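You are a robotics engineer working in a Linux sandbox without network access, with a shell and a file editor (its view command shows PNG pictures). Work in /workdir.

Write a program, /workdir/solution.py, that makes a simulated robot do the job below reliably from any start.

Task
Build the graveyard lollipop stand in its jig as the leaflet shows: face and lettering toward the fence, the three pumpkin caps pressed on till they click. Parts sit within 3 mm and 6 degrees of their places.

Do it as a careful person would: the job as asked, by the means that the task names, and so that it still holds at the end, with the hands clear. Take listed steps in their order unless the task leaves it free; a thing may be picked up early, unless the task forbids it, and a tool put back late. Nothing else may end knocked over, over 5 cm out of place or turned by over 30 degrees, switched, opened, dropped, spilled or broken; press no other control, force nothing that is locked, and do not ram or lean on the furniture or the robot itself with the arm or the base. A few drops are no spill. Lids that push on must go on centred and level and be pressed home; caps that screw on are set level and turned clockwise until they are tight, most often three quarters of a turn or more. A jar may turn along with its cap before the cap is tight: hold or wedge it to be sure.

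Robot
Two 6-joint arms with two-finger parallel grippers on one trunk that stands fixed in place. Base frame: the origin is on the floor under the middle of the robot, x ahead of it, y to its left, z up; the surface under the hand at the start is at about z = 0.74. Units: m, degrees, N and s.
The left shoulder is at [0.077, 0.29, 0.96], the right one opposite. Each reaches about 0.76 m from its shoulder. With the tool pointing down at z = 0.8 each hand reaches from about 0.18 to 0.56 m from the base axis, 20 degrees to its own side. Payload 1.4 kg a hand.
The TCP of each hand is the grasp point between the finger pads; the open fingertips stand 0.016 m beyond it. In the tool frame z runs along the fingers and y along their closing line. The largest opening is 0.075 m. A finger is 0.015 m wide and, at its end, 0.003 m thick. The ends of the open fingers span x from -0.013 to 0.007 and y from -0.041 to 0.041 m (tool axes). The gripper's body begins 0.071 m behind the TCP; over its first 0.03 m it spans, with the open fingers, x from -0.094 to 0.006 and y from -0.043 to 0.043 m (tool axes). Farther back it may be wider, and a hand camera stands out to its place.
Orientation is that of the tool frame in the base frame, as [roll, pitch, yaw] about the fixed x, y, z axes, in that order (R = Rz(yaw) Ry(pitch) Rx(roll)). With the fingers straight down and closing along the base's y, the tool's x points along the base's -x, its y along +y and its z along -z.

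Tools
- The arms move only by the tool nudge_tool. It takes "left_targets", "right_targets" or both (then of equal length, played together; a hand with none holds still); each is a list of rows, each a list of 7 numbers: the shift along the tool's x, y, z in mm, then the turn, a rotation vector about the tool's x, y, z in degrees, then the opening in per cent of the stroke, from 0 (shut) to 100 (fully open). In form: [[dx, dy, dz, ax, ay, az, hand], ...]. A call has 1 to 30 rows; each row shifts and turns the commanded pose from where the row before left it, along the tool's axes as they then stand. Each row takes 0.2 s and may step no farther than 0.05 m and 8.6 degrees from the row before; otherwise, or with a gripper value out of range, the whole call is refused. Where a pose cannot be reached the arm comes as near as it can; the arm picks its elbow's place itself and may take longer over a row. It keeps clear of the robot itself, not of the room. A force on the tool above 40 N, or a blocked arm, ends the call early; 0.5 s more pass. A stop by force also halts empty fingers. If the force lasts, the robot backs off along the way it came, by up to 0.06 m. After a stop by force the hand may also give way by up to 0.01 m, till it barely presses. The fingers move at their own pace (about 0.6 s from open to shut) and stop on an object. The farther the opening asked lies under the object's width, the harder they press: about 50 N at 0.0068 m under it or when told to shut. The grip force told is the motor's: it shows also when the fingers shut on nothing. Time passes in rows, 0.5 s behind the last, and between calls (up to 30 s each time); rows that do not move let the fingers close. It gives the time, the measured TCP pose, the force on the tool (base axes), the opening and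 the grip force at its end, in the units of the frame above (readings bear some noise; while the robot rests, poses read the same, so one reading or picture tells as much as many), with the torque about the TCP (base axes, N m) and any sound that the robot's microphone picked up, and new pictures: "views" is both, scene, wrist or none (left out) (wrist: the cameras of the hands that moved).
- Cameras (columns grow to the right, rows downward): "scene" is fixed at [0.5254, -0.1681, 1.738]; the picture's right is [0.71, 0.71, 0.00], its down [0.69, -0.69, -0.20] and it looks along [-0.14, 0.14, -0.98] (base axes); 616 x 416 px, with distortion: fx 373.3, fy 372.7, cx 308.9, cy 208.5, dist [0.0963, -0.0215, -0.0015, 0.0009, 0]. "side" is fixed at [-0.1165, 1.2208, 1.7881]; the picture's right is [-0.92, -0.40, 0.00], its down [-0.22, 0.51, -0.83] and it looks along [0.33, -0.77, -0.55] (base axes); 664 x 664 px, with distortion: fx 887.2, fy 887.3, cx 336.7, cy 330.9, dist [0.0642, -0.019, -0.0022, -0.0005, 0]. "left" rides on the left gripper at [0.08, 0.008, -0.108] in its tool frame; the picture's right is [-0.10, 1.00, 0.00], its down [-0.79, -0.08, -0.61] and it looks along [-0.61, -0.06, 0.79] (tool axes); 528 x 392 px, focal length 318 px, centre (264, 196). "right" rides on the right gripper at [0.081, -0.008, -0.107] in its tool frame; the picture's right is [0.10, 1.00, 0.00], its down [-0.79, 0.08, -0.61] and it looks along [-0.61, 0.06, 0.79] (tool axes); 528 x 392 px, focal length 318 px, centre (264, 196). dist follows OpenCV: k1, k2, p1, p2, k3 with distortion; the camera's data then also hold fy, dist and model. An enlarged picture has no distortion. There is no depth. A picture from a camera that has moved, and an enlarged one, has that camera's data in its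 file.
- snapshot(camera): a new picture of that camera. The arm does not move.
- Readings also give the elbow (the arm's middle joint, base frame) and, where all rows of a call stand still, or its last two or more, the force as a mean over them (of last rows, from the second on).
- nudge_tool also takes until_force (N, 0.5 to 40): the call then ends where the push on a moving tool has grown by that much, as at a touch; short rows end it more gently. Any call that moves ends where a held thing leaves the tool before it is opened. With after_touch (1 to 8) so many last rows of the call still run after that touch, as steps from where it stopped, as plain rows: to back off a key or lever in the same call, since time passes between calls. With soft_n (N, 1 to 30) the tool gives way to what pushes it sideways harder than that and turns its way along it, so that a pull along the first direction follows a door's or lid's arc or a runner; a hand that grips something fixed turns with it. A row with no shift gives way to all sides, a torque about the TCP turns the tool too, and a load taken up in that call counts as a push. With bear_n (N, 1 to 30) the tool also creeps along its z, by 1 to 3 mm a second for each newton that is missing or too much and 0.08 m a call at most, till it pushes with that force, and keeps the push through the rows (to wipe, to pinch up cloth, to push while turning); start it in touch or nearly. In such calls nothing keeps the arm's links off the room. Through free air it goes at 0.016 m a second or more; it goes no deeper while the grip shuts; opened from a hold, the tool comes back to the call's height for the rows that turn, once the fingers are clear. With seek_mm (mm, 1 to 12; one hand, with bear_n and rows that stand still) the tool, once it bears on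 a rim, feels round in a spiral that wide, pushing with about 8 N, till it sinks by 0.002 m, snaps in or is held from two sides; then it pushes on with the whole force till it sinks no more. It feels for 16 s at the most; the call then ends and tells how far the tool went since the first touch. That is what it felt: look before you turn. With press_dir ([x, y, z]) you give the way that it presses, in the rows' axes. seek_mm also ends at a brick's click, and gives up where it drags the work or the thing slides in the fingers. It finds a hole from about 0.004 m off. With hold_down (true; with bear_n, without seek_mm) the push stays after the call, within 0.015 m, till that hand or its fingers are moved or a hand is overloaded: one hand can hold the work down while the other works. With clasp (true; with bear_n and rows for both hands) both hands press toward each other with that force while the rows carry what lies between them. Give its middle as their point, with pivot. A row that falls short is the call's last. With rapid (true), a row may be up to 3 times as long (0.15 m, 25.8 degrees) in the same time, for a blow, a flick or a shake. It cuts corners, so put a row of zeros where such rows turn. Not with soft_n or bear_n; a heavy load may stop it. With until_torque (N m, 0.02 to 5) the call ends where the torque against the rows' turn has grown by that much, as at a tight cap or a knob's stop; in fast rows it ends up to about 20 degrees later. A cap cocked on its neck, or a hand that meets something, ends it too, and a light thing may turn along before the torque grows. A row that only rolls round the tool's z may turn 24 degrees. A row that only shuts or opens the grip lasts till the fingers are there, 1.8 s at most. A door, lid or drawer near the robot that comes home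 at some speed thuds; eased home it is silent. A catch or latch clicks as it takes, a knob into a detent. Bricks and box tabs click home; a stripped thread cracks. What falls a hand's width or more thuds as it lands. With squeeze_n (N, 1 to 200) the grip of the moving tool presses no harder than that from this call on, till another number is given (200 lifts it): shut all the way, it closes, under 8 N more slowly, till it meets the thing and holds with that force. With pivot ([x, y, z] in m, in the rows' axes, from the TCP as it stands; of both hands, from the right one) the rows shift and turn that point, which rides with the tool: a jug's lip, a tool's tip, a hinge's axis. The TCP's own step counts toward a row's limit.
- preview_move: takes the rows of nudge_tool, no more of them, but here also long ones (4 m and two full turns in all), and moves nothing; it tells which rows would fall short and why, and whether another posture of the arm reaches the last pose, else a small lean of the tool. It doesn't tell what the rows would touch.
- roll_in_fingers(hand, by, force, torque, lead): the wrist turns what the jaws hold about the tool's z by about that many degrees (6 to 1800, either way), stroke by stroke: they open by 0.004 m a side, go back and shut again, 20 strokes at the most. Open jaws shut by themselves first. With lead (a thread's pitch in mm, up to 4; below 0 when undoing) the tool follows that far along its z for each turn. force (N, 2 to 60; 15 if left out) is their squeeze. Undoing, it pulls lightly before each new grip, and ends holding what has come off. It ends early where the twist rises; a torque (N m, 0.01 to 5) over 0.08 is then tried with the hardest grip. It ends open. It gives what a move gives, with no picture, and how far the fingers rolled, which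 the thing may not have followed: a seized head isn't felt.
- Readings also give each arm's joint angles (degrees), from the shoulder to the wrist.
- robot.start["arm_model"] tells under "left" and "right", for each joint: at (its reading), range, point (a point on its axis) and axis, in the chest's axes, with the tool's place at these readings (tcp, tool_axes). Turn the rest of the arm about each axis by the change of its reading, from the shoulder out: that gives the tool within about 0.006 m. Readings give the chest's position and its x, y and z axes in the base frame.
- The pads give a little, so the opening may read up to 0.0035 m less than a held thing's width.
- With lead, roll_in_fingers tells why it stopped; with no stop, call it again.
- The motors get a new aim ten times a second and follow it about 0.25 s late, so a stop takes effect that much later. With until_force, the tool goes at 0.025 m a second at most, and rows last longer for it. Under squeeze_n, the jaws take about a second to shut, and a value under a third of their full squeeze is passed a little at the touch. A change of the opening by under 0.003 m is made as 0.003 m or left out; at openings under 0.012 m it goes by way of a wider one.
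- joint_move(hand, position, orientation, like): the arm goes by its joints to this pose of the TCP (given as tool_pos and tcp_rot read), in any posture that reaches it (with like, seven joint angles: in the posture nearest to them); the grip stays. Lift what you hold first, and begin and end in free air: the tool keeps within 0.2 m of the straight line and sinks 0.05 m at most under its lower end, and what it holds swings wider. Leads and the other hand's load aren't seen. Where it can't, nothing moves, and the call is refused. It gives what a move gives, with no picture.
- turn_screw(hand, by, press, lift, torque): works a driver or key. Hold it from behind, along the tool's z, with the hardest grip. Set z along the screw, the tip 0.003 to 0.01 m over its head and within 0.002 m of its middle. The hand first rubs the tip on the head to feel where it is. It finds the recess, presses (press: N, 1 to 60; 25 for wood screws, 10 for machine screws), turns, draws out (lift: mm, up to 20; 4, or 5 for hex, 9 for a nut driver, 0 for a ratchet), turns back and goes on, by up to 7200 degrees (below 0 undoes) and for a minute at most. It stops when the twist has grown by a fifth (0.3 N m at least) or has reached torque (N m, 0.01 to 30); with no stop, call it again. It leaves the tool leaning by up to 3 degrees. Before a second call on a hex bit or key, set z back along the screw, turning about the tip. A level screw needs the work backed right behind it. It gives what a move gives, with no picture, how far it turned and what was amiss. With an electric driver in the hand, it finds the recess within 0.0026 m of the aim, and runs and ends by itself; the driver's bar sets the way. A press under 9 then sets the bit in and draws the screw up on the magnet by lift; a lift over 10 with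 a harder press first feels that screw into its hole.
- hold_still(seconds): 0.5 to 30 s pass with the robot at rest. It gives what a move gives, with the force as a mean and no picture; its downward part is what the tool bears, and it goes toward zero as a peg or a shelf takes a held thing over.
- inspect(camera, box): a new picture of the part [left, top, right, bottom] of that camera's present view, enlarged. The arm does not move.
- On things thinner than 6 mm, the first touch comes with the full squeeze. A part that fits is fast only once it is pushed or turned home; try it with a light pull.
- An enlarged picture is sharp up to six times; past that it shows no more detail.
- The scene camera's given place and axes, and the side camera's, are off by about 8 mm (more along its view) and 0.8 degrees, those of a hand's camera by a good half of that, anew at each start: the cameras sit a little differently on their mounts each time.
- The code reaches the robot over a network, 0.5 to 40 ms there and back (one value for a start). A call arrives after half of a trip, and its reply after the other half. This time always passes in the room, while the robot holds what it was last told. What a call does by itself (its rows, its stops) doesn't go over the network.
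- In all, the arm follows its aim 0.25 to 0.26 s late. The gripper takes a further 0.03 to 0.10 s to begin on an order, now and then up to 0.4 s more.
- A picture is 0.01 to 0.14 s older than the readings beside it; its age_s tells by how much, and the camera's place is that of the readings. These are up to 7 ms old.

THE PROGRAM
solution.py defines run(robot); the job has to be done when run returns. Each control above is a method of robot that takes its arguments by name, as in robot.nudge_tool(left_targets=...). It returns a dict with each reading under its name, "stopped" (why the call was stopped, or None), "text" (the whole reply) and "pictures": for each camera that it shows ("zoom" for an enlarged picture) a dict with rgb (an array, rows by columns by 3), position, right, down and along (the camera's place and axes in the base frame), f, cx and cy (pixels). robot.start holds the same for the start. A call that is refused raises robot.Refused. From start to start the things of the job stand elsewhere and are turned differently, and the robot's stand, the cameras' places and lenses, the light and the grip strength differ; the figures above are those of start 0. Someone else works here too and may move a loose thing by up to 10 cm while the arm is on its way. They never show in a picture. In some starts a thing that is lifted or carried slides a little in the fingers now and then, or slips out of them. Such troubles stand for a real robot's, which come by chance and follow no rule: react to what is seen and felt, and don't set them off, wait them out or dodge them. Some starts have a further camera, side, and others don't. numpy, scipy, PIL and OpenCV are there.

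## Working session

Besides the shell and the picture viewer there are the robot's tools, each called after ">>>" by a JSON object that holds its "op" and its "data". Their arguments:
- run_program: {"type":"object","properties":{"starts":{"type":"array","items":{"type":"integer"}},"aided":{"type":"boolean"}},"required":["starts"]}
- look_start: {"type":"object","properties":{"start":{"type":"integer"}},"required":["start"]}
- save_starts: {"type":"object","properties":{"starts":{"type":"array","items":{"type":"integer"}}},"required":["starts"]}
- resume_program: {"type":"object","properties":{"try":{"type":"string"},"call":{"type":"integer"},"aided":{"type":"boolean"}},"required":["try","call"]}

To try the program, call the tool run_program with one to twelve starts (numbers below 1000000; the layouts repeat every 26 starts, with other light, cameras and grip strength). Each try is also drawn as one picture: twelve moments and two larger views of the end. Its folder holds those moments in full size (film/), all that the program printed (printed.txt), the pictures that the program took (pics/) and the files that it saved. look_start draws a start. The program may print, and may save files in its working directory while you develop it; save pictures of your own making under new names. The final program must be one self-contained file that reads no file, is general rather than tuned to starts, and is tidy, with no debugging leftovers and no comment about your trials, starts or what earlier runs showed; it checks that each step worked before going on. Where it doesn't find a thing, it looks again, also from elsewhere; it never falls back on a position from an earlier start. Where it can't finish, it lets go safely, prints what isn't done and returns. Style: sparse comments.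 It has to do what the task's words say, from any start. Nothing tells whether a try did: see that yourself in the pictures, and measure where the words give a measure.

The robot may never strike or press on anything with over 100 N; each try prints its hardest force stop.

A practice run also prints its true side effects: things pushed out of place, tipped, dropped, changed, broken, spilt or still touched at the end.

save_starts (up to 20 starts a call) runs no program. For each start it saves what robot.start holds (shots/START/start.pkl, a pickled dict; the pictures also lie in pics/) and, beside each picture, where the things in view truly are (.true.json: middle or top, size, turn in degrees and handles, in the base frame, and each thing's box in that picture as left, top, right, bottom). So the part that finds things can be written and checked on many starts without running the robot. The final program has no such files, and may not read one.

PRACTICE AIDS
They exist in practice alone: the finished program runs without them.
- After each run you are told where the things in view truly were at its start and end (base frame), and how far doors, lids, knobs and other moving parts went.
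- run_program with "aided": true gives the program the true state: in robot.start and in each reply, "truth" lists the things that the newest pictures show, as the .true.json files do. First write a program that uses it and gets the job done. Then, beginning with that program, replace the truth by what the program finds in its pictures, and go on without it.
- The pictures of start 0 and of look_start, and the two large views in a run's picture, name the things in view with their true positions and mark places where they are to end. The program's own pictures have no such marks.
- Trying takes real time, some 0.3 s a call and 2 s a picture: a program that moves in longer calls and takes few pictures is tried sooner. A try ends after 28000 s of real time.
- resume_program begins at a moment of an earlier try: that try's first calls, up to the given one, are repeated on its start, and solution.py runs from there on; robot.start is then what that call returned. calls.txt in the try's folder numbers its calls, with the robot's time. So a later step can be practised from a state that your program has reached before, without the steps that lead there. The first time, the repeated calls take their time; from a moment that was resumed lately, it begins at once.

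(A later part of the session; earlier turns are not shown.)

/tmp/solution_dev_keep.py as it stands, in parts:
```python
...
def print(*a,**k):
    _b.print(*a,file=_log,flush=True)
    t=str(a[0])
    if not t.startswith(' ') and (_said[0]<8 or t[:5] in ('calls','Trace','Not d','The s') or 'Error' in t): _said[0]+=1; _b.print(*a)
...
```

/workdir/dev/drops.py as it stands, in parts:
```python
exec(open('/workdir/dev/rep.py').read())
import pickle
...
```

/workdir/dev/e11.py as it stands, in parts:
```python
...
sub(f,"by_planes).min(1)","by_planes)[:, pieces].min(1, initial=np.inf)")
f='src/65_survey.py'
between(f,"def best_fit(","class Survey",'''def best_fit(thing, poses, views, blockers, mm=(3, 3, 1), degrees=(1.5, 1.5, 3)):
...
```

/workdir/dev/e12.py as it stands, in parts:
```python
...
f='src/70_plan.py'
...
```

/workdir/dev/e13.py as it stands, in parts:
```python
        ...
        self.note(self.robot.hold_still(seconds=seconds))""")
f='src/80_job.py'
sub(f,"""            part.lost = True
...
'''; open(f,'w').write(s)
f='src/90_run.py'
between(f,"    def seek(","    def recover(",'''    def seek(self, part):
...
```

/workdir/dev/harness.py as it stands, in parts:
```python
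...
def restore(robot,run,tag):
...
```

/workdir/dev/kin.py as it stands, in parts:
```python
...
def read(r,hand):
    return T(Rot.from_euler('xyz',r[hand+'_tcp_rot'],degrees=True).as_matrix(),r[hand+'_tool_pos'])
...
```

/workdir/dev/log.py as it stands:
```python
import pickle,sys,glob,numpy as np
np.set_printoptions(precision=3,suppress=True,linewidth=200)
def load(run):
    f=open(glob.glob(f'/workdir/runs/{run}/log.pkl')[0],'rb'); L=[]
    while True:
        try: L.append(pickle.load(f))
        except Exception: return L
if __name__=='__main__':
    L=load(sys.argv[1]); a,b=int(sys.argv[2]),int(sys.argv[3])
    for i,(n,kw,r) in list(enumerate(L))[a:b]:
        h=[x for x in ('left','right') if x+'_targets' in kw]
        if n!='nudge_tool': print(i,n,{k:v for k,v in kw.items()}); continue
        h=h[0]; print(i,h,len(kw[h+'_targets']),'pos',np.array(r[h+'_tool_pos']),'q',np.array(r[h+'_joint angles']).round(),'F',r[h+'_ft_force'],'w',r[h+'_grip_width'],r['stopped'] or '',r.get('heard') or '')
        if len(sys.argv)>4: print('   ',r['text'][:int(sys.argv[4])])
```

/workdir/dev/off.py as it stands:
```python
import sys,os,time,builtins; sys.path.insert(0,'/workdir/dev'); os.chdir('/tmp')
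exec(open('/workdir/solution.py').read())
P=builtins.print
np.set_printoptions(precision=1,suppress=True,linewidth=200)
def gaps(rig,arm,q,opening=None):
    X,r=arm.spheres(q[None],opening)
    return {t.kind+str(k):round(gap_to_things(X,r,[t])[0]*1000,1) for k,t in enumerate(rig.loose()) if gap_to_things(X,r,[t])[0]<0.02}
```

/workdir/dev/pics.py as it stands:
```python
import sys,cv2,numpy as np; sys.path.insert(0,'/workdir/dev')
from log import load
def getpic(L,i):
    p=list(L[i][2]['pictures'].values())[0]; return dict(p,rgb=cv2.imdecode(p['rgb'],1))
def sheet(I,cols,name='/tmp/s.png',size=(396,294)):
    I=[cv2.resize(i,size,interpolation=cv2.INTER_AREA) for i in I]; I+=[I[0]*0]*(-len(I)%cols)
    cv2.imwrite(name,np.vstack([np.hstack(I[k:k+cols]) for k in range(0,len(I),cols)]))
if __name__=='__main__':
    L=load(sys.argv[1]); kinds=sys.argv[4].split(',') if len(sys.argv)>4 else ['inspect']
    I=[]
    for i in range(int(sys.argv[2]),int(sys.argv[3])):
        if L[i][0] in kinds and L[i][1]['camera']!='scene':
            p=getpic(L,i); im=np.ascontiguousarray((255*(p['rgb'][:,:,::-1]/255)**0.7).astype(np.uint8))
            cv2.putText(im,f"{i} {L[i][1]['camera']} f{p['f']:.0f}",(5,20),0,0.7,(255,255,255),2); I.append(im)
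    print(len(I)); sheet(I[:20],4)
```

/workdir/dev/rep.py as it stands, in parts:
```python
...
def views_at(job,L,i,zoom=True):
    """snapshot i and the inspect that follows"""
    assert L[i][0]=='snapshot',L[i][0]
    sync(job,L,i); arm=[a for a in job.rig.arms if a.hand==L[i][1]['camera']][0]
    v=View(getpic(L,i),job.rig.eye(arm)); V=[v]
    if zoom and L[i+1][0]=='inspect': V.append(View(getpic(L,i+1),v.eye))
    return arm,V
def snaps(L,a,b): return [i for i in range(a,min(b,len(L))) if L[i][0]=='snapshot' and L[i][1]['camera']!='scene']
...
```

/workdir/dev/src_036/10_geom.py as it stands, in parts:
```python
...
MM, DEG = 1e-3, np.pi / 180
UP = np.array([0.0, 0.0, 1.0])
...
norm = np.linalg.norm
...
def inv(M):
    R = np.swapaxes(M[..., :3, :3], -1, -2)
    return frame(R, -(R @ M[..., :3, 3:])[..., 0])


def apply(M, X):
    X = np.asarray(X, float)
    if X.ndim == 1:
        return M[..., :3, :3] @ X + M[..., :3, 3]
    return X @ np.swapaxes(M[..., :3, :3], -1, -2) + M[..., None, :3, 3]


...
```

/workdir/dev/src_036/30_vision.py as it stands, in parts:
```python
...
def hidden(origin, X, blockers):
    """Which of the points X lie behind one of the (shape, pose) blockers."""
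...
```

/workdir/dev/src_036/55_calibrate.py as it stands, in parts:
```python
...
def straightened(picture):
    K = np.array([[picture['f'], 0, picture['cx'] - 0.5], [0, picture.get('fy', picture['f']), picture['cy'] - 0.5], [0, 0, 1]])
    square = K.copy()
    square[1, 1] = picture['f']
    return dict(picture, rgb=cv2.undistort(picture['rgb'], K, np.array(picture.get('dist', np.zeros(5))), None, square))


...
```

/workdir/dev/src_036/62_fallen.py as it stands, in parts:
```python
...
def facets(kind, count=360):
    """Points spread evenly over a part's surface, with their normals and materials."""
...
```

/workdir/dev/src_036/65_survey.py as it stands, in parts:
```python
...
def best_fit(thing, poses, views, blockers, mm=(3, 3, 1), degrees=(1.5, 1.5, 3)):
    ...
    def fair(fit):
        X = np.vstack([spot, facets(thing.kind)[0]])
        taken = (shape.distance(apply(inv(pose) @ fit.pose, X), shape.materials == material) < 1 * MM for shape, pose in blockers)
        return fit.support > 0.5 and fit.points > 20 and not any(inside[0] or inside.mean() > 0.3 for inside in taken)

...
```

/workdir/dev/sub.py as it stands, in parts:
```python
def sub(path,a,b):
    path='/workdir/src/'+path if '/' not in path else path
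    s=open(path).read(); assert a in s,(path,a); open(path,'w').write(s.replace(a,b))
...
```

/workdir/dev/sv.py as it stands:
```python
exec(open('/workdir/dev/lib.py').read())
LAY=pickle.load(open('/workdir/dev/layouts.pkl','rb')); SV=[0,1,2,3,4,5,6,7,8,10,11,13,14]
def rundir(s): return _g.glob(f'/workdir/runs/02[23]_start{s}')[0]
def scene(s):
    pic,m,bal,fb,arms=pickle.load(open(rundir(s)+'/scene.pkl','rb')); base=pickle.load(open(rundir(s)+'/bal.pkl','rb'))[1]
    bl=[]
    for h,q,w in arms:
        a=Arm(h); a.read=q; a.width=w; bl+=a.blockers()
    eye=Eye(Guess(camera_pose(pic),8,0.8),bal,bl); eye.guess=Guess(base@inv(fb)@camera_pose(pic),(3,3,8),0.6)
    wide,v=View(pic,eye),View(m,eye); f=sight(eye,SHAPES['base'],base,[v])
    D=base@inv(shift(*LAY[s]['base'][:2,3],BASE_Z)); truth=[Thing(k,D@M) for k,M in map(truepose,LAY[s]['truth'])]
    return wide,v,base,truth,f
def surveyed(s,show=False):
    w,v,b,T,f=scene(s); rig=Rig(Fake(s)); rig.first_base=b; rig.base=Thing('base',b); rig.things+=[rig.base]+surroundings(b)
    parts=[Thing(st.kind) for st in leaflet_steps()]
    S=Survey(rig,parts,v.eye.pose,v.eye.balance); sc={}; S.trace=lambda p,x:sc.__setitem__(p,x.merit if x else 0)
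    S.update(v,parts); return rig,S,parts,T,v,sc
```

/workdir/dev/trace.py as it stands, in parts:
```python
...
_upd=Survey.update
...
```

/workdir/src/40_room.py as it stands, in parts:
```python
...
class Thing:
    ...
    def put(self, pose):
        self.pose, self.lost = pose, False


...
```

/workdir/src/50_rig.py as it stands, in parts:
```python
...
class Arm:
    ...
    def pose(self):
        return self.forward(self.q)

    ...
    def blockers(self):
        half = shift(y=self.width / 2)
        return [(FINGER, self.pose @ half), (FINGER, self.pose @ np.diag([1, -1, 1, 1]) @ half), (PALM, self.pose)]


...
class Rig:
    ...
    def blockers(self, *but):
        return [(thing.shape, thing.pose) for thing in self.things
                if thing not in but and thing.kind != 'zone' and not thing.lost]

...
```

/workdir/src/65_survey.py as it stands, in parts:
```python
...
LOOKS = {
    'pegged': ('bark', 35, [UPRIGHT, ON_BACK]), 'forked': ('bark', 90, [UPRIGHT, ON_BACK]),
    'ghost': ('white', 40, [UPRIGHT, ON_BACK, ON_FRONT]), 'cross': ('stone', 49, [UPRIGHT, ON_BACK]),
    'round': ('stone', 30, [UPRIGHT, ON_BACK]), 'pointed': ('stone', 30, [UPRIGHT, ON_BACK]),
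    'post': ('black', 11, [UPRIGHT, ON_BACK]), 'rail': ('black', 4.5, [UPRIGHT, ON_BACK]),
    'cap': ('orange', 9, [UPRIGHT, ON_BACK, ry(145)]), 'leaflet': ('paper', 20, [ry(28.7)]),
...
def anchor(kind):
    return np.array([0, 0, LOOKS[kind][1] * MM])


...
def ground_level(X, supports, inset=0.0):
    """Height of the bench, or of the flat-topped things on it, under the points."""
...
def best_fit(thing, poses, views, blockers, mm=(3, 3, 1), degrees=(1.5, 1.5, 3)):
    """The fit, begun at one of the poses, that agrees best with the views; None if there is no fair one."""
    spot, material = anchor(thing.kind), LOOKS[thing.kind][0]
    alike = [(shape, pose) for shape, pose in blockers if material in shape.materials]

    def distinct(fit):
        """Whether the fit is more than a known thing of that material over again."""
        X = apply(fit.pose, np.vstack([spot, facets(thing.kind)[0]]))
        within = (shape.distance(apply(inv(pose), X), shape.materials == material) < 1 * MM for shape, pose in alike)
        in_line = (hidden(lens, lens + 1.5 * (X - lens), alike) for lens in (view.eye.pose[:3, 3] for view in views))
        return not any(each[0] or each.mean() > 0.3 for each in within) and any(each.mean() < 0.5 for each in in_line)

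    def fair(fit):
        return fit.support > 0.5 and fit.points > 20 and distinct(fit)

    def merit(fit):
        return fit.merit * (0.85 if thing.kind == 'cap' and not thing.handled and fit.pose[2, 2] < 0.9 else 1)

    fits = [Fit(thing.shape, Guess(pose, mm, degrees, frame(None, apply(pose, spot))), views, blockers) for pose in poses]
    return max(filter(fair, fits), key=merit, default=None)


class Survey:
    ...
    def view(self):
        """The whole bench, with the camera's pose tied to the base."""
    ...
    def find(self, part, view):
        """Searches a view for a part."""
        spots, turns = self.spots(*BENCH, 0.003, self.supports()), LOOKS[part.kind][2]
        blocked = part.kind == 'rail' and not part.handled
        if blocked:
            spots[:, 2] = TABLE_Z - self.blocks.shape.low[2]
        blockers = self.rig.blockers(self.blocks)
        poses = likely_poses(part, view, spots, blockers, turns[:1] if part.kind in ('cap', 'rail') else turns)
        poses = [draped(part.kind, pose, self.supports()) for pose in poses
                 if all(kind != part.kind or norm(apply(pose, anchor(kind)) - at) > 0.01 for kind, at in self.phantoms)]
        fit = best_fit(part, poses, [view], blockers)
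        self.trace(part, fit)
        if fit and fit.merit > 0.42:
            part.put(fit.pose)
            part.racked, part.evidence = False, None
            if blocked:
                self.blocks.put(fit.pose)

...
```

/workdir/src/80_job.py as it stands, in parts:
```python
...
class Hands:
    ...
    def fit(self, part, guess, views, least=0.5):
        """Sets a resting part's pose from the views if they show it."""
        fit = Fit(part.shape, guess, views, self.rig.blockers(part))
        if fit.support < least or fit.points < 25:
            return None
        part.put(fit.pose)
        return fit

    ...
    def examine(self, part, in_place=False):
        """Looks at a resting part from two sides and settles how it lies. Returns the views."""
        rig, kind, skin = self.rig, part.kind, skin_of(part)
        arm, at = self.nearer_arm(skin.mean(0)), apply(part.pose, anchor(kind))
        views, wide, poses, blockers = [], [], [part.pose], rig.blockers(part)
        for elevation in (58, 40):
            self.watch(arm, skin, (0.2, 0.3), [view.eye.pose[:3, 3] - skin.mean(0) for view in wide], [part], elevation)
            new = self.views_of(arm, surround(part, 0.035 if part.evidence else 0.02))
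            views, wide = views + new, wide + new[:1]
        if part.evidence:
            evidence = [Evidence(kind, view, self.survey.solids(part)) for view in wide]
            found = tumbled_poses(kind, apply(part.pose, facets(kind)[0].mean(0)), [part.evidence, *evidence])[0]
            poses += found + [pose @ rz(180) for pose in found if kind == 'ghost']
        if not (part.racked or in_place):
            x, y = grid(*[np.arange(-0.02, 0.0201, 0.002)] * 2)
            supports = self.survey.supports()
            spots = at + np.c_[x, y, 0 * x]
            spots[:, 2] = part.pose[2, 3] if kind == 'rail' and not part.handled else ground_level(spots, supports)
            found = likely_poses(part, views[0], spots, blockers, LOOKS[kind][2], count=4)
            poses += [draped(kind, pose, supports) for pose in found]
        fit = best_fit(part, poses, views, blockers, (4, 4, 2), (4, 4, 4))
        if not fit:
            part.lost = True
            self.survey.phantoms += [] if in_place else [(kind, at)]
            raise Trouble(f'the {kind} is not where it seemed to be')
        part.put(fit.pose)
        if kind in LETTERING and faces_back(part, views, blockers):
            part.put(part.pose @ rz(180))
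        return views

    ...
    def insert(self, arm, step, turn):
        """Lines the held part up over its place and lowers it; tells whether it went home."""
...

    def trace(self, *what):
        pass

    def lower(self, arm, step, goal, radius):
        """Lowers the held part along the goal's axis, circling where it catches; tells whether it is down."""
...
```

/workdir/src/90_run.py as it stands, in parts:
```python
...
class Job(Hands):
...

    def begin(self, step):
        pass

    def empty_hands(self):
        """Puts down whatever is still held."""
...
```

```bash
cd /workdir && cat > /tmp/b3.py <<'EOF'
exec(open('/workdir/dev/rep.py').read())
job=restore(None,'037_start41','11'); rig=job.rig
L=load('037_start41')
part=[p for p in job.survey.parts if p.lost][0]
job.survey.trace=lambda p,f: P('  find',f and (round(f.merit,2),(apply(inv(rig.base.pose)@f.pose,anchor(p.kind))*1000).round()))
for i in snaps(L,1552,1561)+snaps(L,2103,2108):
    arm,V=views_at(job,L,i,False); part.lost=True; job.survey.find(part,V[0]); P(i,part.lost)
# in-place fits must still be fair
import re
for run in ('037_start41','037_start56'):
    job=restore(None,run,'15' if run.endswith('56') else '12'); rig=job.rig
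    for step in job.steps:
        if step.done:
            part=step.part; m=LOOKS[part.kind][0]; alike=[(s,p) for s,p in rig.blockers(part) if m in s.materials]
            X=apply(part.pose,facets(part.kind)[0]); c=X.mean(0)
            fr=[hidden(l,l+1.5*(X-l),alike).mean() for l in c+0.25*np.array([[np.cos(a)*np.cos(e),np.sin(a)*np.cos(e),np.sin(e)] for a in np.radians(np.arange(90,271,30)) for e in np.radians([40,58])])]
            P(part.kind,np.round(np.sort(fr)[::-1][:8],2))
EOF
python3 /tmp/b3.py
```

```text
  find None
1556 True
  find (np.float64(0.3), array([ 14., -86.,   8.]))
1560 True
  find None
2107 True
pegged [0.74 0.73 0.72 0.71 0.67 0.61 0.61 0.59]
forked [0.74 0.74 0.72 0.71 0.6  0.6  0.57 0.57]
yellow [0. 0. 0. 0. 0. 0. 0. 0.]
purple [0. 0. 0. 0. 0. 0. 0. 0.]
red [0. 0. 0. 0. 0. 0. 0. 0.]
ghost [0. 0. 0. 0. 0. 0. 0. 0.]
round [0.62 0.2  0.1  0.05 0.01 0.01 0.   0.  ]
pointed [0.61 0.19 0.1  0.06 0.   0.   0.   0.  ]
cross [0.47 0.45 0.1  0.1  0.01 0.01 0.01 0.01]
post [0. 0. 0. 0. 0. 0. 0. 0.]
post [0. 0. 0. 0. 0. 0. 0. 0.]
post [0. 0. 0. 0. 0. 0. 0. 0.]
pegged [0.74 0.74 0.71 0.71 0.66 0.63 0.61 0.58]
forked [0.75 0.74 0.72 0.71 0.6  0.6  0.58 0.57]
yellow [0. 0. 0. 0. 0. 0. 0. 0.]
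purple [0. 0. 0. 0. 0. 0. 0. 0.]
red [0. 0. 0. 0. 0. 0. 0. 0.]
ghost [0. 0. 0. 0. 0. 0. 0. 0.]
round [0.62 0.21 0.1  0.05 0.01 0.01 0.   0.  ]
pointed [0.6  0.19 0.1  0.06 0.01 0.   0.   0.  ]
cross [0.49 0.45 0.12 0.11 0.01 0.01 0.01 0.01]
post [1.   1.   0.86 0.85 0.81 0.62 0.62 0.59]
post [1.   1.   1.   1.   0.83 0.83 0.62 0.61]
post [1.   0.99 0.87 0.82 0.81 0.65 0.65 0.63]
rail [0.32 0.28 0.27 0.22 0.22 0.19 0.19 0.18]
cap [0. 0. 0. 0. 0. 0. 0. 0.]
cap [0. 0. 0. 0. 0. 0. 0. 0.]
```

```bash
cd /workdir && cat dev/lib.py | head -40; cat > /tmp/b4.py <<'EOF'
exec(open('/workdir/dev/sv.py').read())
import time
for s in SV:
    t=time.time(); rig,S,parts,T,v,sc=surveyed(s)
    err=[min(norm(apply(p.pose,p.shape.middle)-apply(t_.pose,t_.shape.middle)) for t_ in T if t_.kind==p.kind)*1000 if not p.lost else -1 for p in parts]
    print(s,np.round(err).astype(int),[k for k,h in S.holders.items() if h.lost],round(time.time()-t))
EOF
python3 /tmp/b4.py 2>&1 | grep -v "^ " | tail -14
```

```text
import glob as _g, pickle, json, sys, time
from scipy.optimize import least_squares
for _f in sorted(_g.glob('/workdir/src/[0-9]*.py')): exec(compile(open(_f).read(),_f,'exec'))
def campose(p): return frame(Rotation.from_matrix(np.array([p['right'],p['down'],p['along']]).T).as_matrix(),p['position'])
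def loadpic(path):
    p=json.load(open(path+'.json')); p['rgb']=cv2.imread(path+'.png')[:,:,::-1].copy(); return p
def draw(view,items,blockers=(),sc=1):
    im=np.ascontiguousarray((255*(view.raw[:,:,::-1]/255)**0.7).astype(np.uint8))
    if sc!=1: im=cv2.resize(im,None,fx=sc,fy=sc,interpolation=cv2.INTER_CUBIC)
    for shape,pose in items:
        o=Outline(shape,pose,view,[b for b in blockers if b[1] is not pose],200)
        for uv,k in zip(o.uv,o.kind): cv2.circle(im,(int((uv[0]*sc-.5)*16),int((uv[1]*sc-.5)*16)),10,[(255,255,0),(255,0,255),(0,255,255)][k],-1,cv2.LINE_AA,4)
    return im
def sheet(I,n,path='/tmp/m0.png',maxw=1600):
    H=max(i.shape[0] for i in I); W=max(i.shape[1] for i in I)
    I=[cv2.copyMakeBorder(i,0,H-i.shape[0],0,W-i.shape[1],cv2.BORDER_CONSTANT) for i in I]
    while len(I)%n: I.append(I[0]*0)
    M=np.vstack([np.hstack(I[k:k+n]) for k in range(0,len(I),n)])
    if M.shape[1]>maxw: M=cv2.resize(M,None,fx=maxw/M.shape[1],fy=maxw/M.shape[1],interpolation=cv2.INTER_AREA)
    cv2.imwrite(path,M)
np.set_printoptions(precision=3,suppress=True,linewidth=200)
def rect(view,F,ax,rng,sc=5,lev=0,step=10,gamma=0.55):
    (a0,a1),(b0,b1)=rng; sa,sb=np.sign(a1-a0),np.sign(b1-b0)
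    a,b=np.meshgrid(np.arange(a0,a1,sa/sc),np.arange(b0,b1,sb/sc))
    X=np.full(a.shape+(3,),lev,float); X[...,ax[0]]=a; X[...,ax[1]]=b
    U=(view.project(apply(F,X.reshape(-1,3)*MM)).reshape(a.shape+(2,))-0.5).astype(np.float32)
    im=cv2.remap(view.raw[:,:,::-1].copy(),U[...,0],U[...,1],cv2.INTER_CUBIC)
    im=(255*(im/255)**gamma).astype(np.uint8); o=im.copy()
    for x in range(-400,400,step):
        if min(a0,a1)<=x<=max(a0,a1):
            u=int(round(abs(x-a0)*sc)); cv2.line(o,(u,0),(u,2000),(255,255,0),1); cv2.putText(im,str(x),(u+1,10),0,0.35,(255,255,255),1)
        if min(b0,b1)<=x<=max(b0,b1):
            v=int(round(abs(x-b0)*sc)); cv2.line(o,(0,v),(2000,v),(255,255,0),1); cv2.putText(im,str(x),(0,v-1),0,0.35,(255,255,255),1)
    return cv2.addWeighted(im,0.78,o,0.22,0)
KIND={'pegged tree half':'pegged','forked tree half':'forked','round gravestone':'round','cross gravestone':'cross','pointed gravestone':'pointed','plywood ghost':'ghost','fence post':'post','fence rail':'rail','pumpkin cap':'cap','yellow ball lollipop':'yellow','purple ball lollipop':'purple','red ball lollipop':'red'}
def truepose(t):
    k=KIND[t['name']]; R=rz(t['yaw']+90) if t['tilt']==0 else rz(t['yaw'])@rx(t['tilt'])
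    return k,frame(None,t['centre'])@R@frame(None,-SHAPES[k].middle)
class Fake:
    class Refused(Exception): pass
Traceback (most recent call last):
IndexError: list index out of range
```

```bash
cd /workdir && cat > /tmp/p4.py <<'EOF'
import sys; sys.path.insert(0,'dev')
from sub import sub
sub('src/65_survey.py','''    alike = [(shape, pose) for shape, pose in blockers if material in shape.materials]
''','''    fellows = [(shape, pose) for shape, pose in blockers if shape is thing.shape]
''')
sub('src/65_survey.py','''shape.materials == material) < 1 * MM for shape, pose in alike)
        in_line = (hidden(lens, lens + 1.5 * (X - lens), alike) for''','''shape.materials == material) < 1 * MM for shape, pose in blockers)
        in_line = (hidden(lens, lens + 1.5 * (X - lens), fellows) for''')
EOF
python3 /tmp/p4.py && ./build.sh dev/trace.py dev/harness.py && cat > /tmp/b5.py <<'EOF'
exec(open('/workdir/dev/rep.py').read())
import time
class R:
    n=0; k=0
    def __init__(s,pic): s.pic=pic
    def snapshot(s,camera): return {'pictures':{'scene':s.pic}}
    def inspect(s,camera,box):
        s.k+=1; p=straightened(s.pic); l,t,r,b=box; k=p['rgb'].shape[1]/(r-l)
        return {'pictures':{'zoom':dict(p,rgb=cv2.resize(p['rgb'][t:b,l:r],None,fx=k,fy=k,interpolation=cv2.INTER_CUBIC),f=p['f']*k,cx=(p['cx']-l)*k,cy=(p['cy']-t)*k)}}
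for run in ('037_start41','037_start34','037_start53','037_start54','037_start56','037_start62'):
    job=restore(None,run,'w'); rig=job.rig; L=load(run)
    i=[i for i in range(140) if L[i][0]=='snapshot' and L[i][1]['camera']=='scene'][-1]
    rig.robot=R(getpic(L,i)); del L
    old=[(p.kind,p.pose) for p in job.survey.parts if not p.lost]
    loose=[p for p in job.survey.parts if not p.racked]
    for p in loose: p.lost=True
    out=[]; job.survey.trace=lambda p,f: out.append(f'{p.kind[:2]}:{f.merit:.2f}' if f else None)
    t=time.time(); v=job.survey.view(); _upd(job.survey,v,loose)
    P(run,rig.robot.k,v.size,out,[round(min(norm(apply(p.pose,anchor(k))-apply(o,anchor(k))) for k,o in old if k==p.kind)*1000) if not p.lost else -1 for p in loose],round(time.time()-t))
    if run.endswith('41'): cv2.imwrite('/tmp/s.png',v.raw[:,:,::-1])
EOF
python3 /tmp/b5.py; python3 /tmp/b3.py | head -6
```

```text
2986 solution.py
037_start41 6 [1278  981] ['ra:1.00', 'ye:0.59', 'pu:0.80', 're:0.79', 'po:0.33', 'po:0.33', 'po:0.33', 'ca:0.64', 'ca:0.55', 'ca:0.54'] [1, 0, 0, -1, -1, -1, 0, 0, 0, 1] 12
037_start34 7 [1248 1095] ['ra:1.01', 'ye:0.81', 'pu:0.86', 're:0.80', 'po:0.36', 'po:0.35', 'po:0.36', 'ca:0.40', 'ca:0.31', 'ca:0.37'] [2, 1, 1, -1, -1, -1, 0, -1, -1, -1] 11
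037_start53 6 [1053 1149] ['ra:1.21', 'ye:0.58', 'pu:0.89', 're:0.82', 'po:0.40', 'po:0.40', 'po:0.40', 'ca:0.60', 'ca:0.59', 'ca:0.57'] [2, 0, 0, -1, -1, -1, 535, 0, 1, 0] 13
037_start54 6 [1251  969] ['ra:1.00', 'ye:0.69', 'pu:0.83', 're:0.71', 'po:0.30', 'po:0.30', 'po:0.30', 'ca:0.62', 'ca:0.61', 'ca:0.52'] [0, 0, 1, -1, -1, -1, 0, 1, 1, 1] 12
037_start56 6 [1194 1083] ['ra:0.99', 'ye:0.80', 'pu:0.85', 're:0.75', 'po:0.29', 'po:0.28', 'po:0.29', 'ca:0.68', 'ca:0.65', 'ca:0.56'] [1, 1, 1, -1, -1, -1, 0, 1, 1, 1] 13
037_start62 8 [1383 1107] ['ra:0.91', 'ye:0.63', 'pu:0.92', 're:0.84', 'po:0.35', 'po:0.36', 'po:0.35', 'ca:0.69', 'ca:0.66', 'ca:0.63'] [1, 0, 0, -1, -1, -1, 0, 0, 1, 1] 13
  find None
1556 True
  find (np.float64(0.3), array([ 14., -86.,   8.]))
1560 True
  find None
2107 True
```

```bash
cd /workdir && cat > /tmp/p5.py <<'EOF'
import sys,re,glob; sys.path.insert(0,'dev')
from sub import sub
sub('src/80_job.py','''            spots[:, 2] = part.pose[2, 3] if kind == 'rail' and not part.handled else ground_level(spots, supports)
''','''            spots[:, 2] = ground_level(spots, supports)
            if kind == 'rail':
                spots = np.vstack([spots, spots * (1, 1, 0) + part.pose[2, 3] * UP])
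''')
sub('src/65_survey.py','''            if blocked:
                self.blocks.put(fit.pose)
''','''            if blocked and self.blocks.lost:
                self.blocks.put(fit.pose)
''')
sub('src/65_survey.py','''    def trace(self, *what):
        pass

''','')
sub('src/80_job.py','''    def trace(self, *what):
        pass

''','')
sub('src/90_run.py','''    def begin(self, step):
        pass

''','')
for f in glob.glob('src/*.py'):
    t=open(f).read()
    t=re.sub(r'^(\s+self\.(trace|begin)\(.*\))$',r'\1  # dev',t,flags=re.M)
    open(f,'w').write(t)
EOF
python3 /tmp/p5.py; cat build.sh; grep -n "# dev" src/*.py | cut -c1-110; grep -n "weakest" src/*.py; echo; grep -v "# dev" src/*.py -h | awk 'length>120' | wc -l;  grep -v "# dev" src/*.py -h | awk 'length>130' | wc -l; grep -c "not where it was\|not where it seemed" runs/03[0247]*/trace.txt | grep -v ":0"
```

```text
#!/bin/bash
# build.sh [dev files...]: concatenates the sources (and dev files) into solution.py
cd /workdir; cat src/[0-9]*.py "$@" > solution.py; python3 -m py_compile solution.py && wc -l solution.py
src/50_rig.py:278:                print('      SHORT', short.string[:150])  # dev
src/65_survey.py:204:        self.trace(part, fit)  # dev
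src/65_survey.py:226:        print('    fallen', part.kind, round(score, 2))  # dev
src/70_plan.py:170:    print('      stretched', round(least, 1))  # dev
src/80_job.py:30:            print('      strokes', part.kind, side, round(area), np.percentile(strokes, 92)) 
src/80_job.py:204:        self.trace('shut', off[:3], arm.pose, tool, arm)  # dev
src/80_job.py:275:        self.trace('down', 0, part.pose, pose, arm)  # dev
src/80_job.py:347:                self.trace('hover', off, part.pose, goal(), arm)  # dev
src/80_job.py:373:            self.trace('lower', level, part.pose, goal, arm)  # dev
src/80_job.py:379:                self.trace('circle', caught, part.pose, goal, arm)  # dev
src/80_job.py:403:        self.trace('push', force, arm.pose, arm.pose, arm)  # dev
src/80_job.py:420:            self.trace('plumb', top - goal, part.pose, step.goal(rig.base.pose), arm)  # dev
src/90_run.py:88:                if not isinstance(trouble, Trouble): print('Traceback', _tb.format_exc()[-500
src/90_run.py:99:            print('      rough', fit, round(cost, 1))  # dev
src/90_run.py:150:        self.trace('result', distance, step.part.pose, self.rig.base.pose @ step.at, self.ri
src/90_run.py:294:            self.begin(step)  # dev
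src/90_run.py:303:                if 'WHICH' in globals(): print('Not d: step', step.kind); self.empty_hands()
src/30_vision.py:250:        self.support, self.points, self.weakest = 0.0, 0, 0.0
src/30_vision.py:266:                self.support, self.points, self.weakest = 0.0, 0, 0.0
src/30_vision.py:280:            self.weakest = ((agreeing + 30 * self.support) / (points + 30)).min()

28
4
runs/030_start1/trace.txt:3
runs/030_start2/trace.txt:12
runs/030_start4/trace.txt:5
runs/032_start3/trace.txt:1
runs/037_start41/trace.txt:6
```

```bash
cd /workdir && cat src/30_vision.py | sed -n 1,96p; sed -n 1,34p src/10_geom.py
```

```text
# ------------------------------------------------------------------ vision

# Per material: log(r/g), log(b/g), their tolerances, and the range of log brightness.
COLOURS = {
    'green': (-0.39, -0.68, 0.14, 0.25, 3.0, 5.3),
    'bark': (0.28, -0.51, 0.14, 0.22, 2.0, 3.95),
    'white': (0.03, -0.33, 0.11, 0.17, 3.8, 6.0),
    'stone': (0.02, -0.30, 0.10, 0.16, 3.2, 4.9),
    'stick': (0.02, -0.35, 0.10, 0.17, 3.7, 6.0),
    'wood': (0.19, -0.64, 0.13, 0.20, 3.1, 5.3),
    'bench': (0.19, -0.64, 0.13, 0.20, 4.15, 5.4),
    'pine': (0.09, -0.55, 0.09, 0.14, 3.8, 5.4),
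    'paper': (-0.03, -0.30, 0.08, 0.12, 4.1, 6.0),
    'black': (0.08, -0.31, 0.18, 0.20, 0.0, 4.0),
    'orange': (0.66, -1.16, 0.17, 0.30, 3.0, 5.0),
    'yellow': (0.28, -1.70, 0.15, 0.45, 3.2, 5.2),
    'purple': (0.73, 0.35, 0.30, 0.40, 2.6, 4.8),
    'red': (1.30, -0.60, 0.38, 0.32, 2.6, 4.8),
}
BASE_RGB = np.array([62.0, 97.0, 46.0])


def likeness(logs, material):
    red, blue, red_tol, blue_tol, dark, bright = COLOURS[material]
    r, g, b = logs[..., 0], logs[..., 1], logs[..., 2]
    level = (r + g + b) / 3
    off = (np.maximum(dark - level, 0) + np.maximum(level - bright, 0)) / 0.15
    return np.exp(-0.5 * (((r - g - red) / red_tol) ** 2 + ((b - g - blue) / blue_tol) ** 2 + off ** 2))


def sample(image, uv):
    uv = (uv - 0.5).astype(np.float32)
    return cv2.remap(image, uv[..., 0], uv[..., 1], cv2.INTER_LINEAR, borderMode=cv2.BORDER_REPLICATE)


class Eye:
    """A camera at one moment; all its pictures share the pose and the hands that stood in its way."""

    def __init__(self, guess, balance=1.0, blockers=()):
        self.guess, self.balance, self.blockers = guess, balance, list(blockers)

    @property
    def pose(self):
        return self.guess.pose


class View:
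    def __init__(self, picture, eye):
        self.eye, self.f = eye, picture['f']
        self.centre = np.array([picture['cx'], picture['cy']])
        self.size = np.array(picture['rgb'].shape[1::-1])
        self.picture, self.raw = picture, picture['rgb']
        self.rgb = cv2.GaussianBlur((self.raw * eye.balance).astype(np.float32), (0, 0), 0.8)
        self.logs = np.log(self.rgb + 8)
        self.colours, self.contrasts = {}, {}

    def pixels(self, local):
        return self.centre + self.f * local[..., :2] / np.maximum(local[..., 2:], 1e-3)

    def project(self, X):
        return self.pixels(apply(inv(self.eye.pose), X))

    def ground(self, uv, z):
        """Where the rays through these pixels meet the level z."""
        ray = np.concatenate([(uv - self.centre) / self.f, np.ones(np.shape(uv)[:-1] + (1,))], -1)
        ray = ray @ self.eye.pose[:3, :3].T
        return self.eye.pose[:3, 3] + ray * (z - self.eye.pose[2, 3]) / ray[..., 2:]

    def shows(self, uv, margin=3):
        return ((uv > margin) & (uv < self.size - margin)).all(-1)

    def colour(self, material, blur=0):
        if (material, blur) not in self.colours:
            self.colours[material, blur] = (cv2.GaussianBlur(self.colour(material), (0, 0), blur) if blur
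                                            else likeness(self.logs, material))
        return self.colours[material, blur]

    def contrast(self, blur):
        """Edge strength (0 to 255) in eight directions, widened by blur."""
        if blur not in self.contrasts:
            if blur:
                width = np.ones((2 * int(blur / 2) + 1,) * 2, np.uint8)
                layers = [cv2.GaussianBlur(cv2.dilate(m, width), (0, 0), 0.7 * blur) for m in self.contrast(0)]
            else:
                smooth = cv2.GaussianBlur(np.log(self.rgb + 20), (0, 0), 1.0)
                gx, gy = (cv2.Sobel(smooth, cv2.CV_32F, i, 1 - i) / 8 for i in (1, 0))
                xx, xy, yy = (gx * gx).sum(2), (gx * gy).sum(2), (gy * gy).sum(2)
                power = xx + yy + 1e-9
                layers = []
                for a in np.arange(8) * np.pi / 8:
                    share = (xx * np.cos(a) ** 2 + xy * np.sin(2 * a) + yy * np.sin(a) ** 2) / power
                    layers.append(np.round(255 * share ** 6 * power / (power + 0.06 ** 2)).astype(np.uint8))
            self.contrasts[blur] = np.array(layers)
        return self.contrasts[blur]


"""Builds the graveyard lollipop stand.

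The base in its jig serves to calibrate the arms and cameras. Each part is
found by fitting its shape to picture edges, picked with a planned grip (passed
between the hands where it has to be turned over), lined up over its place with
both hand cameras, and pushed home.
"""
import contextlib
import functools
import itertools
import re

import cv2
import numpy as np
from scipy.sparse.csgraph import dijkstra
from scipy.spatial import ConvexHull, cKDTree
from scipy.spatial.transform import Rotation

MM, DEG = 1e-3, np.pi / 180
UP = np.array([0.0, 0.0, 1.0])
TABLE_Z = 0.740
BASE_Z = 0.768
RNG = np.random.default_rng(0)
norm = np.linalg.norm


class Trouble(Exception):
    """A step did not work out."""


MISHAPS = Trouble, ValueError, IndexError, cv2.error


# ---------------------------------------------------------------- geometry
```

```bash
cd /workdir && sed -n 236,290p src/30_vision.py; grep -n "" src/*.py | grep -v "# dev" | awk -F: '{s=$0; sub(/^[^:]*:[^:]*:/,"",s); if(length(s)>120) print $1":"$2": "s}' | sed 's/^src\///'
```

```text
    return z[0]


class Fit:
    """Pose of a shape from picture edges.

    The poses of the eyes give way as far as they are uncertain, and each may see the shape a little swollen or shrunk.
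    """

    def __init__(self, shape, guess, views, blockers=(), start=None):
        eyes = list(dict.fromkeys(view.eye for view in views))
        z = np.zeros((1 + len(eyes), 7))
        z[0, :6] = search(shape, guess, views, blockers) if start is None else start
        cov = np.eye(z.size)
        self.support, self.points, self.weakest = 0.0, 0, 0.0
        for reach in (7.0, 6.0, 5.0, 3.5, 2.5, 2.0):
            found = []
            for view in views:
                k = 1 + eyes.index(view.eye)
                pose = view.eye.pose @ inv(view.eye.guess.at(z[k, :6])) @ guess.at(z[0, :6])
                outline = Outline(shape, pose, view, blockers)
                if len(outline):
                    J, rough = outline.jacobian(pose), shape.rough * outline.sharpness
                    A = np.zeros((len(J), *z.shape))
                    A[:, 0, :6], A[:, k, :6], A[:, k, 6] = J @ guess.gain(), -J @ view.eye.guess.gain(), rough
                    offset, strength = outline.match(reach + rough.mean())
                    alike = np.maximum(0.006 * outline.sharpness / outline.spacing, 1)
                    found.append((A.reshape(len(J), -1), offset - rough * z[k, 6], strength, rough, alike,
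                                  np.where(outline.kind == FOLD, 0, k)))
            if not found:
                self.support, self.points, self.weakest = 0.0, 0, 0.0
                break
            A, offset, strength, rough, alike, seer = map(np.concatenate, zip(*found))
            step = np.zeros(z.size)
            for scale in np.geomspace(reach / 2, max(0.6, reach / 5), 6):
                weight = strength / (1 + (offset - A @ step) ** 2 / (scale ** 2 + rough ** 2)) ** 2
                weight /= (1 + scale) ** 2 + alike * rough ** 2
                cov = np.linalg.inv(A.T @ (A * weight[:, None]) + np.eye(z.size))
                step = cov @ (A.T @ (weight * offset) - z.ravel())
            z += step.reshape(z.shape)
            agree = (np.abs(offset - A @ step) < np.hypot(1.3, rough)) * np.minimum(strength / 0.3, 1)
            agreeing, points = np.bincount(seer, agree, len(z))[1:], np.bincount(seer, None, len(z))[1:]
            self.points = int(points.sum())
            self.support = agreeing.sum() / max(self.points, 1)
            self.weakest = ((agreeing + 30 * self.support) / (points + 30)).min()
        z = z[:, :6]
        self.z = z[0]
        self.eyes = {eye: eye.guess.at(moved) for eye, moved in zip(eyes, z[1:])}
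        self.guess = guess.narrowed(z[0], cov[:6, :6])
        self.pose = self.guess.pose
        self.seen = shape, views, blockers

    def seen_by(self, view):
        """The pose as it appears to the view's eye."""
        return view.eye.pose @ inv(self.eyes[view.eye]) @ self.pose
20_shapes.py:9:     """Convex pieces (material, corners in mm), outlines of dark marks on their faces, and how rough a likeness it is."""
20_shapes.py:125:                                   + both_sides([(5, 60), (12.8, 60), (12.5, 84), (11, 128), (6.5, 128), (5, 125)]) + BRANCHES)),
20_shapes.py:153:     [(-33, 0, -13), (6, 0, -13), (-30, 9.5, -13), (6, 9.5, -13), (-60, 1, -40), (6, 1, -40), (-60, 19, -40), (6, 19, -40)],
40_room.py:67:                        norm(on_mount - np.clip(on_mount, (0, 0, -0.11), 0), axis=-1) - 0.065) - HAND[OUTERMOST, 3]).min(-1)
50_rig.py:343:         high = blend * ends[0] + (1 - blend) * ends[1] + RNG.normal((0, -20, 0, 0, 0, 0), (15, 15, 18, 15, 15, 30), (36, 6))
50_rig.py:430:             count = int(20 * max(norm(steps[:, :3], axis=1).max() / 0.03, norm(steps[:, 3:], axis=1).max() / DEG / 7)) + 2
50_rig.py:449:         tools = tool_pose(yaw, RNG.uniform(*tilts, count), RNG.uniform(-110, 110, count) * RNG.uniform(0, 1, count) ** 0.5)
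55_calibrate.py:4:     K = np.array([[picture['f'], 0, picture['cx'] - 0.5], [0, picture.get('fy', picture['f']), picture['cy'] - 0.5], [0, 0, 1]])
60_bench.py:5: OTHER_KIT = ((-160, 110), (372, 490), (-30, 30)), ((-160, 400), (490, 800), (-30, 50)), ((150, 500), (395, 800), (-30, 320))
62_fallen.py:31:     before = cv2.warpAffine(raw, np.c_[np.eye(2), view.centre - centre], tuple(view.size), borderMode=cv2.BORDER_REPLICATE)
62_fallen.py:53:         blurred = [(materials == material, cv2.GaussianBlur(votes, (0, 0), pixels)) for material, votes in self.votes.items()]
65_survey.py:128:     fits = [Fit(thing.shape, Guess(pose, mm, degrees, frame(None, apply(pose, spot))), views, blockers) for pose in poses]
65_survey.py:179:                   for shape, pose in [(holder.shape, np.eye(4))] + [(part.shape, RACK_PLACES[part.kind]) for part in racked]
65_survey.py:221:         votes = cv2.GaussianBlur(votes, (0, 0), 0.4 * part.shape.radius * view.f / norm(view.eye.pose[:3, 3] - spots[0]))
70_plan.py:29:     'forked': (flat([(120, 58, 0.8), (120, 18, 0.6), (73, 25, 0.6)], [(24, 108, 0.3), (33, 72, 0.3), (0, 125, 0.3), (9, 25, 0.3)],
70_plan.py:31:     'ghost': (flat([(67, 36, 0.2), (71, 36, 0.3), (15, 43, 0.3)], [(0, 75, 0.1), (11, 15, 0.1)], [ON_TAB, (8, 61.5, -45, 58.5)])
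70_plan.py:33:     'round': (flat([(24, 44, 0), (33, 44, 0.2)], [(0, 48, 0.1), (12, 25, 0.1)], [ON_TAB, (0, 8, 0, 44), (5.5, 28.5, -60, 66)]), (0,)),
70_plan.py:34:     'pointed': (flat([(25, 44, 0), (35, 44, 0.2)], [(0, 52, 0.1), (12, 25, 0.1)], [ON_TAB, (0, 8, 0, 44), (0, 21.5, -44, 62.3),
70_plan.py:38:     'post': ([((0, 0, 12), rz(0), 15, 0), ((0, 0, 17), rz(0), 15, 0.1), ((0, 0, 33), rz(0), 8, 0.5), ((0, 0, -8), rz(0), 9.6, 0.7)], ROUND),
70_plan.py:148:             shove = np.einsum('nij,ni->nj', tools[:, :3, :3], closing * (1, 1, 0) if axis[2] > 0.7 else np.cross(axis, [UP]))
70_plan.py:178:     return min(gap_to_spheres(hand_at(new.pose @ back, min(new.width + new.play, WIDE)), r, hand_at(old.pose, old.width), r).min(),
70_plan.py:179:                gap_to_spheres(hand_at(old.pose @ back, old.width + RELEASE_PLAY), r, hand_at(new.pose, new.width), r).min())
70_plan.py:214:         tools = tool_pose(SIDE[arm.hand] * RNG.uniform(-20, 130, count), RNG.uniform(-10, 110, count), RNG.uniform(-180, 180, count))
70_plan.py:328:                 options += [(row.min(), each[row.argmin()], drop) for row, each in zip(costs, poses) if np.isfinite(row.min())]
70_plan.py:334:         options = self.ways_to_rest(arm, [turn for turn in LOOKS[kind][2] if turn is not UPRIGHT or kind not in RACK_PLACES])
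70_plan.py:337:         options = options or self.ways_to_rest(arm, tool_pose(0, *grid((0, 25), (0, 90, 180, 270))) @ frame(arm.grip[:3, :3]))
70_plan.py:344:                 then = min(then, (pick_costs(hand, kind, shift(z=-drop) @ pose, self.things, among=among).min(1) + placing[among])
80_job.py:313:         self.watch(watcher, np.vstack([X, foot]), (0.18, 0.32), [lens[:3, 3] - X.mean(0) for lens in lenses], [arm.held], 40,
```

```bash
cd /workdir && sed -n 122,126p src/20_shapes.py; sed -n 150,156p src/20_shapes.py; sed -n 1,8p src/55_calibrate.py; sed -n 64,67p src/40_room.py; grep -n "\.seen\b\|seen_by\|\.ground(\|\.merit\|def merit\|\.spread(" src/*.py | cut -c1-120; sed -n 290,315p src/30_vision.py
```

```text
                  [slot(*p) for p in SLOTS.values()] + [ring(*p, 0, 2.4, 12) for p in STICK_HOLES.values()]
                  + [ring(*p, 0, 5.2) for p in POST_HOLES], floor=-1),
    'pegged': Shape(TAB + made_of('bark', [mirrored([(16.5, 0), (13.8, 12)]), mirrored([(13.8, 12), (12.8, 60)])]
                                  + both_sides([(5, 60), (12.8, 60), (12.5, 84), (11, 128), (6.5, 128), (5, 125)]) + BRANCHES)),
    'forked': Shape(made_of('bark', both_sides([(6.5, 0), (16.5, 0), (13.8, 12), (5, 12), (5, 3)])
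# The finger on the tool's +y side, shut.
FINGER = Shape(made_of('black', [
    [(-5, 0, 16), (6, 0, 16), (-4, 3, 16), (6, 3, 16), (-33, 0, -13), (6, 0, -13), (-30, 9.5, -13), (6, 9.5, -13)],
    [(-33, 0, -13), (6, 0, -13), (-30, 9.5, -13), (6, 9.5, -13), (-60, 1, -40), (6, 1, -40), (-60, 19, -40), (6, 19, -40)],
    [(-60, 1, -40), (6, 1, -40), (-60, 19, -40), (6, 19, -40)] + block((-94, 6), (2, 27), (-68, -53))]))
PALM = Shape(made_of('black', [block((-94, 6), (-43, 43), (-87, -63)), block((-94, -16), (-28, 28), (-200, -87)),
                               block((-16, 100), (-18, 18), (-134, -116))]))
# ------------------------------------------------------------- calibration

def straightened(picture):
    K = np.array([[picture['f'], 0, picture['cx'] - 0.5], [0, picture.get('fy', picture['f']), picture['cy'] - 0.5], [0, 0, 1]])
    square = K.copy()
    square[1, 1] = picture['f']
    return dict(picture, rgb=cv2.undistort(picture['rgb'], K, np.array(picture.get('dist', np.zeros(5))), None, square))

    X = hand_at(np.eye(4), WIDE)[OUTERMOST]
    on_arm, on_mount = apply(inv(upper) @ tool, X), apply(tool, X) - mount(hand)
    return (np.minimum(norm(on_arm - np.clip(on_arm, 0, (0, 0, UPPER)), axis=-1) - 0.048,
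                       norm(on_mount - np.clip(on_mount, (0, 0, -0.11), 0), axis=-1) - 0.065) - HAND[OUTERMOST, 3]).min(-1)
src/30_vision.py:286:        self.seen = shape, views, blockers
src/30_vision.py:288:    def seen_by(self, view):
src/30_vision.py:293:    def merit(self):
src/30_vision.py:295:        shape, views, blockers = self.seen
src/30_vision.py:296:        outlines = [Outline(shape, self.seen_by(view), view, blockers) for view in views]
src/30_vision.py:297:        total = sum(o.score(self.seen_by(o.view)[None], 1.5)[0] for o in outlines if len(o))
src/55_calibrate.py:23:        X = view.ground(np.argwhere(labels == k)[:, ::-1] + 0.5, BASE_Z)
src/65_survey.py:125:    def merit(fit):
src/65_survey.py:126:        return fit.merit * (0.85 if thing.kind == 'cap' and not thing.handled and fit.pose[2, 2] < 
src/65_survey.py:205:        if fit and fit.merit > 0.42:
        return view.eye.pose @ inv(self.eyes[view.eye]) @ self.pose

    def merit(self):
        """The support, weighted by how well edges and colours agree."""
        shape, views, blockers = self.seen
        outlines = [Outline(shape, self.seen_by(view), view, blockers) for view in views]
        total = sum(o.score(self.seen_by(o.view)[None], 1.5)[0] for o in outlines if len(o))
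        return self.support * total / (sum(map(len, outlines)) + 10)


def sight(eye, shape, pose, views, blockers=(), least=0.55):
    """Corrects the eye's pose by a shape of known pose. Returns the fit, or None if it is poor."""
    prior = eye.guess
    stand_in = Guess(pose, about=prior.about)
    stand_in.root = prior.root
    eye.guess = Guess(prior.pose)
    fit = Fit(shape, stand_in, views, blockers)
    if fit.support < least or fit.points < 100:
        eye.guess = prior
        return None
    eye.guess = Guess(pose @ inv(fit.pose) @ prior.pose, about=prior.about)
    eye.guess.root = fit.guess.root
    return fit
```

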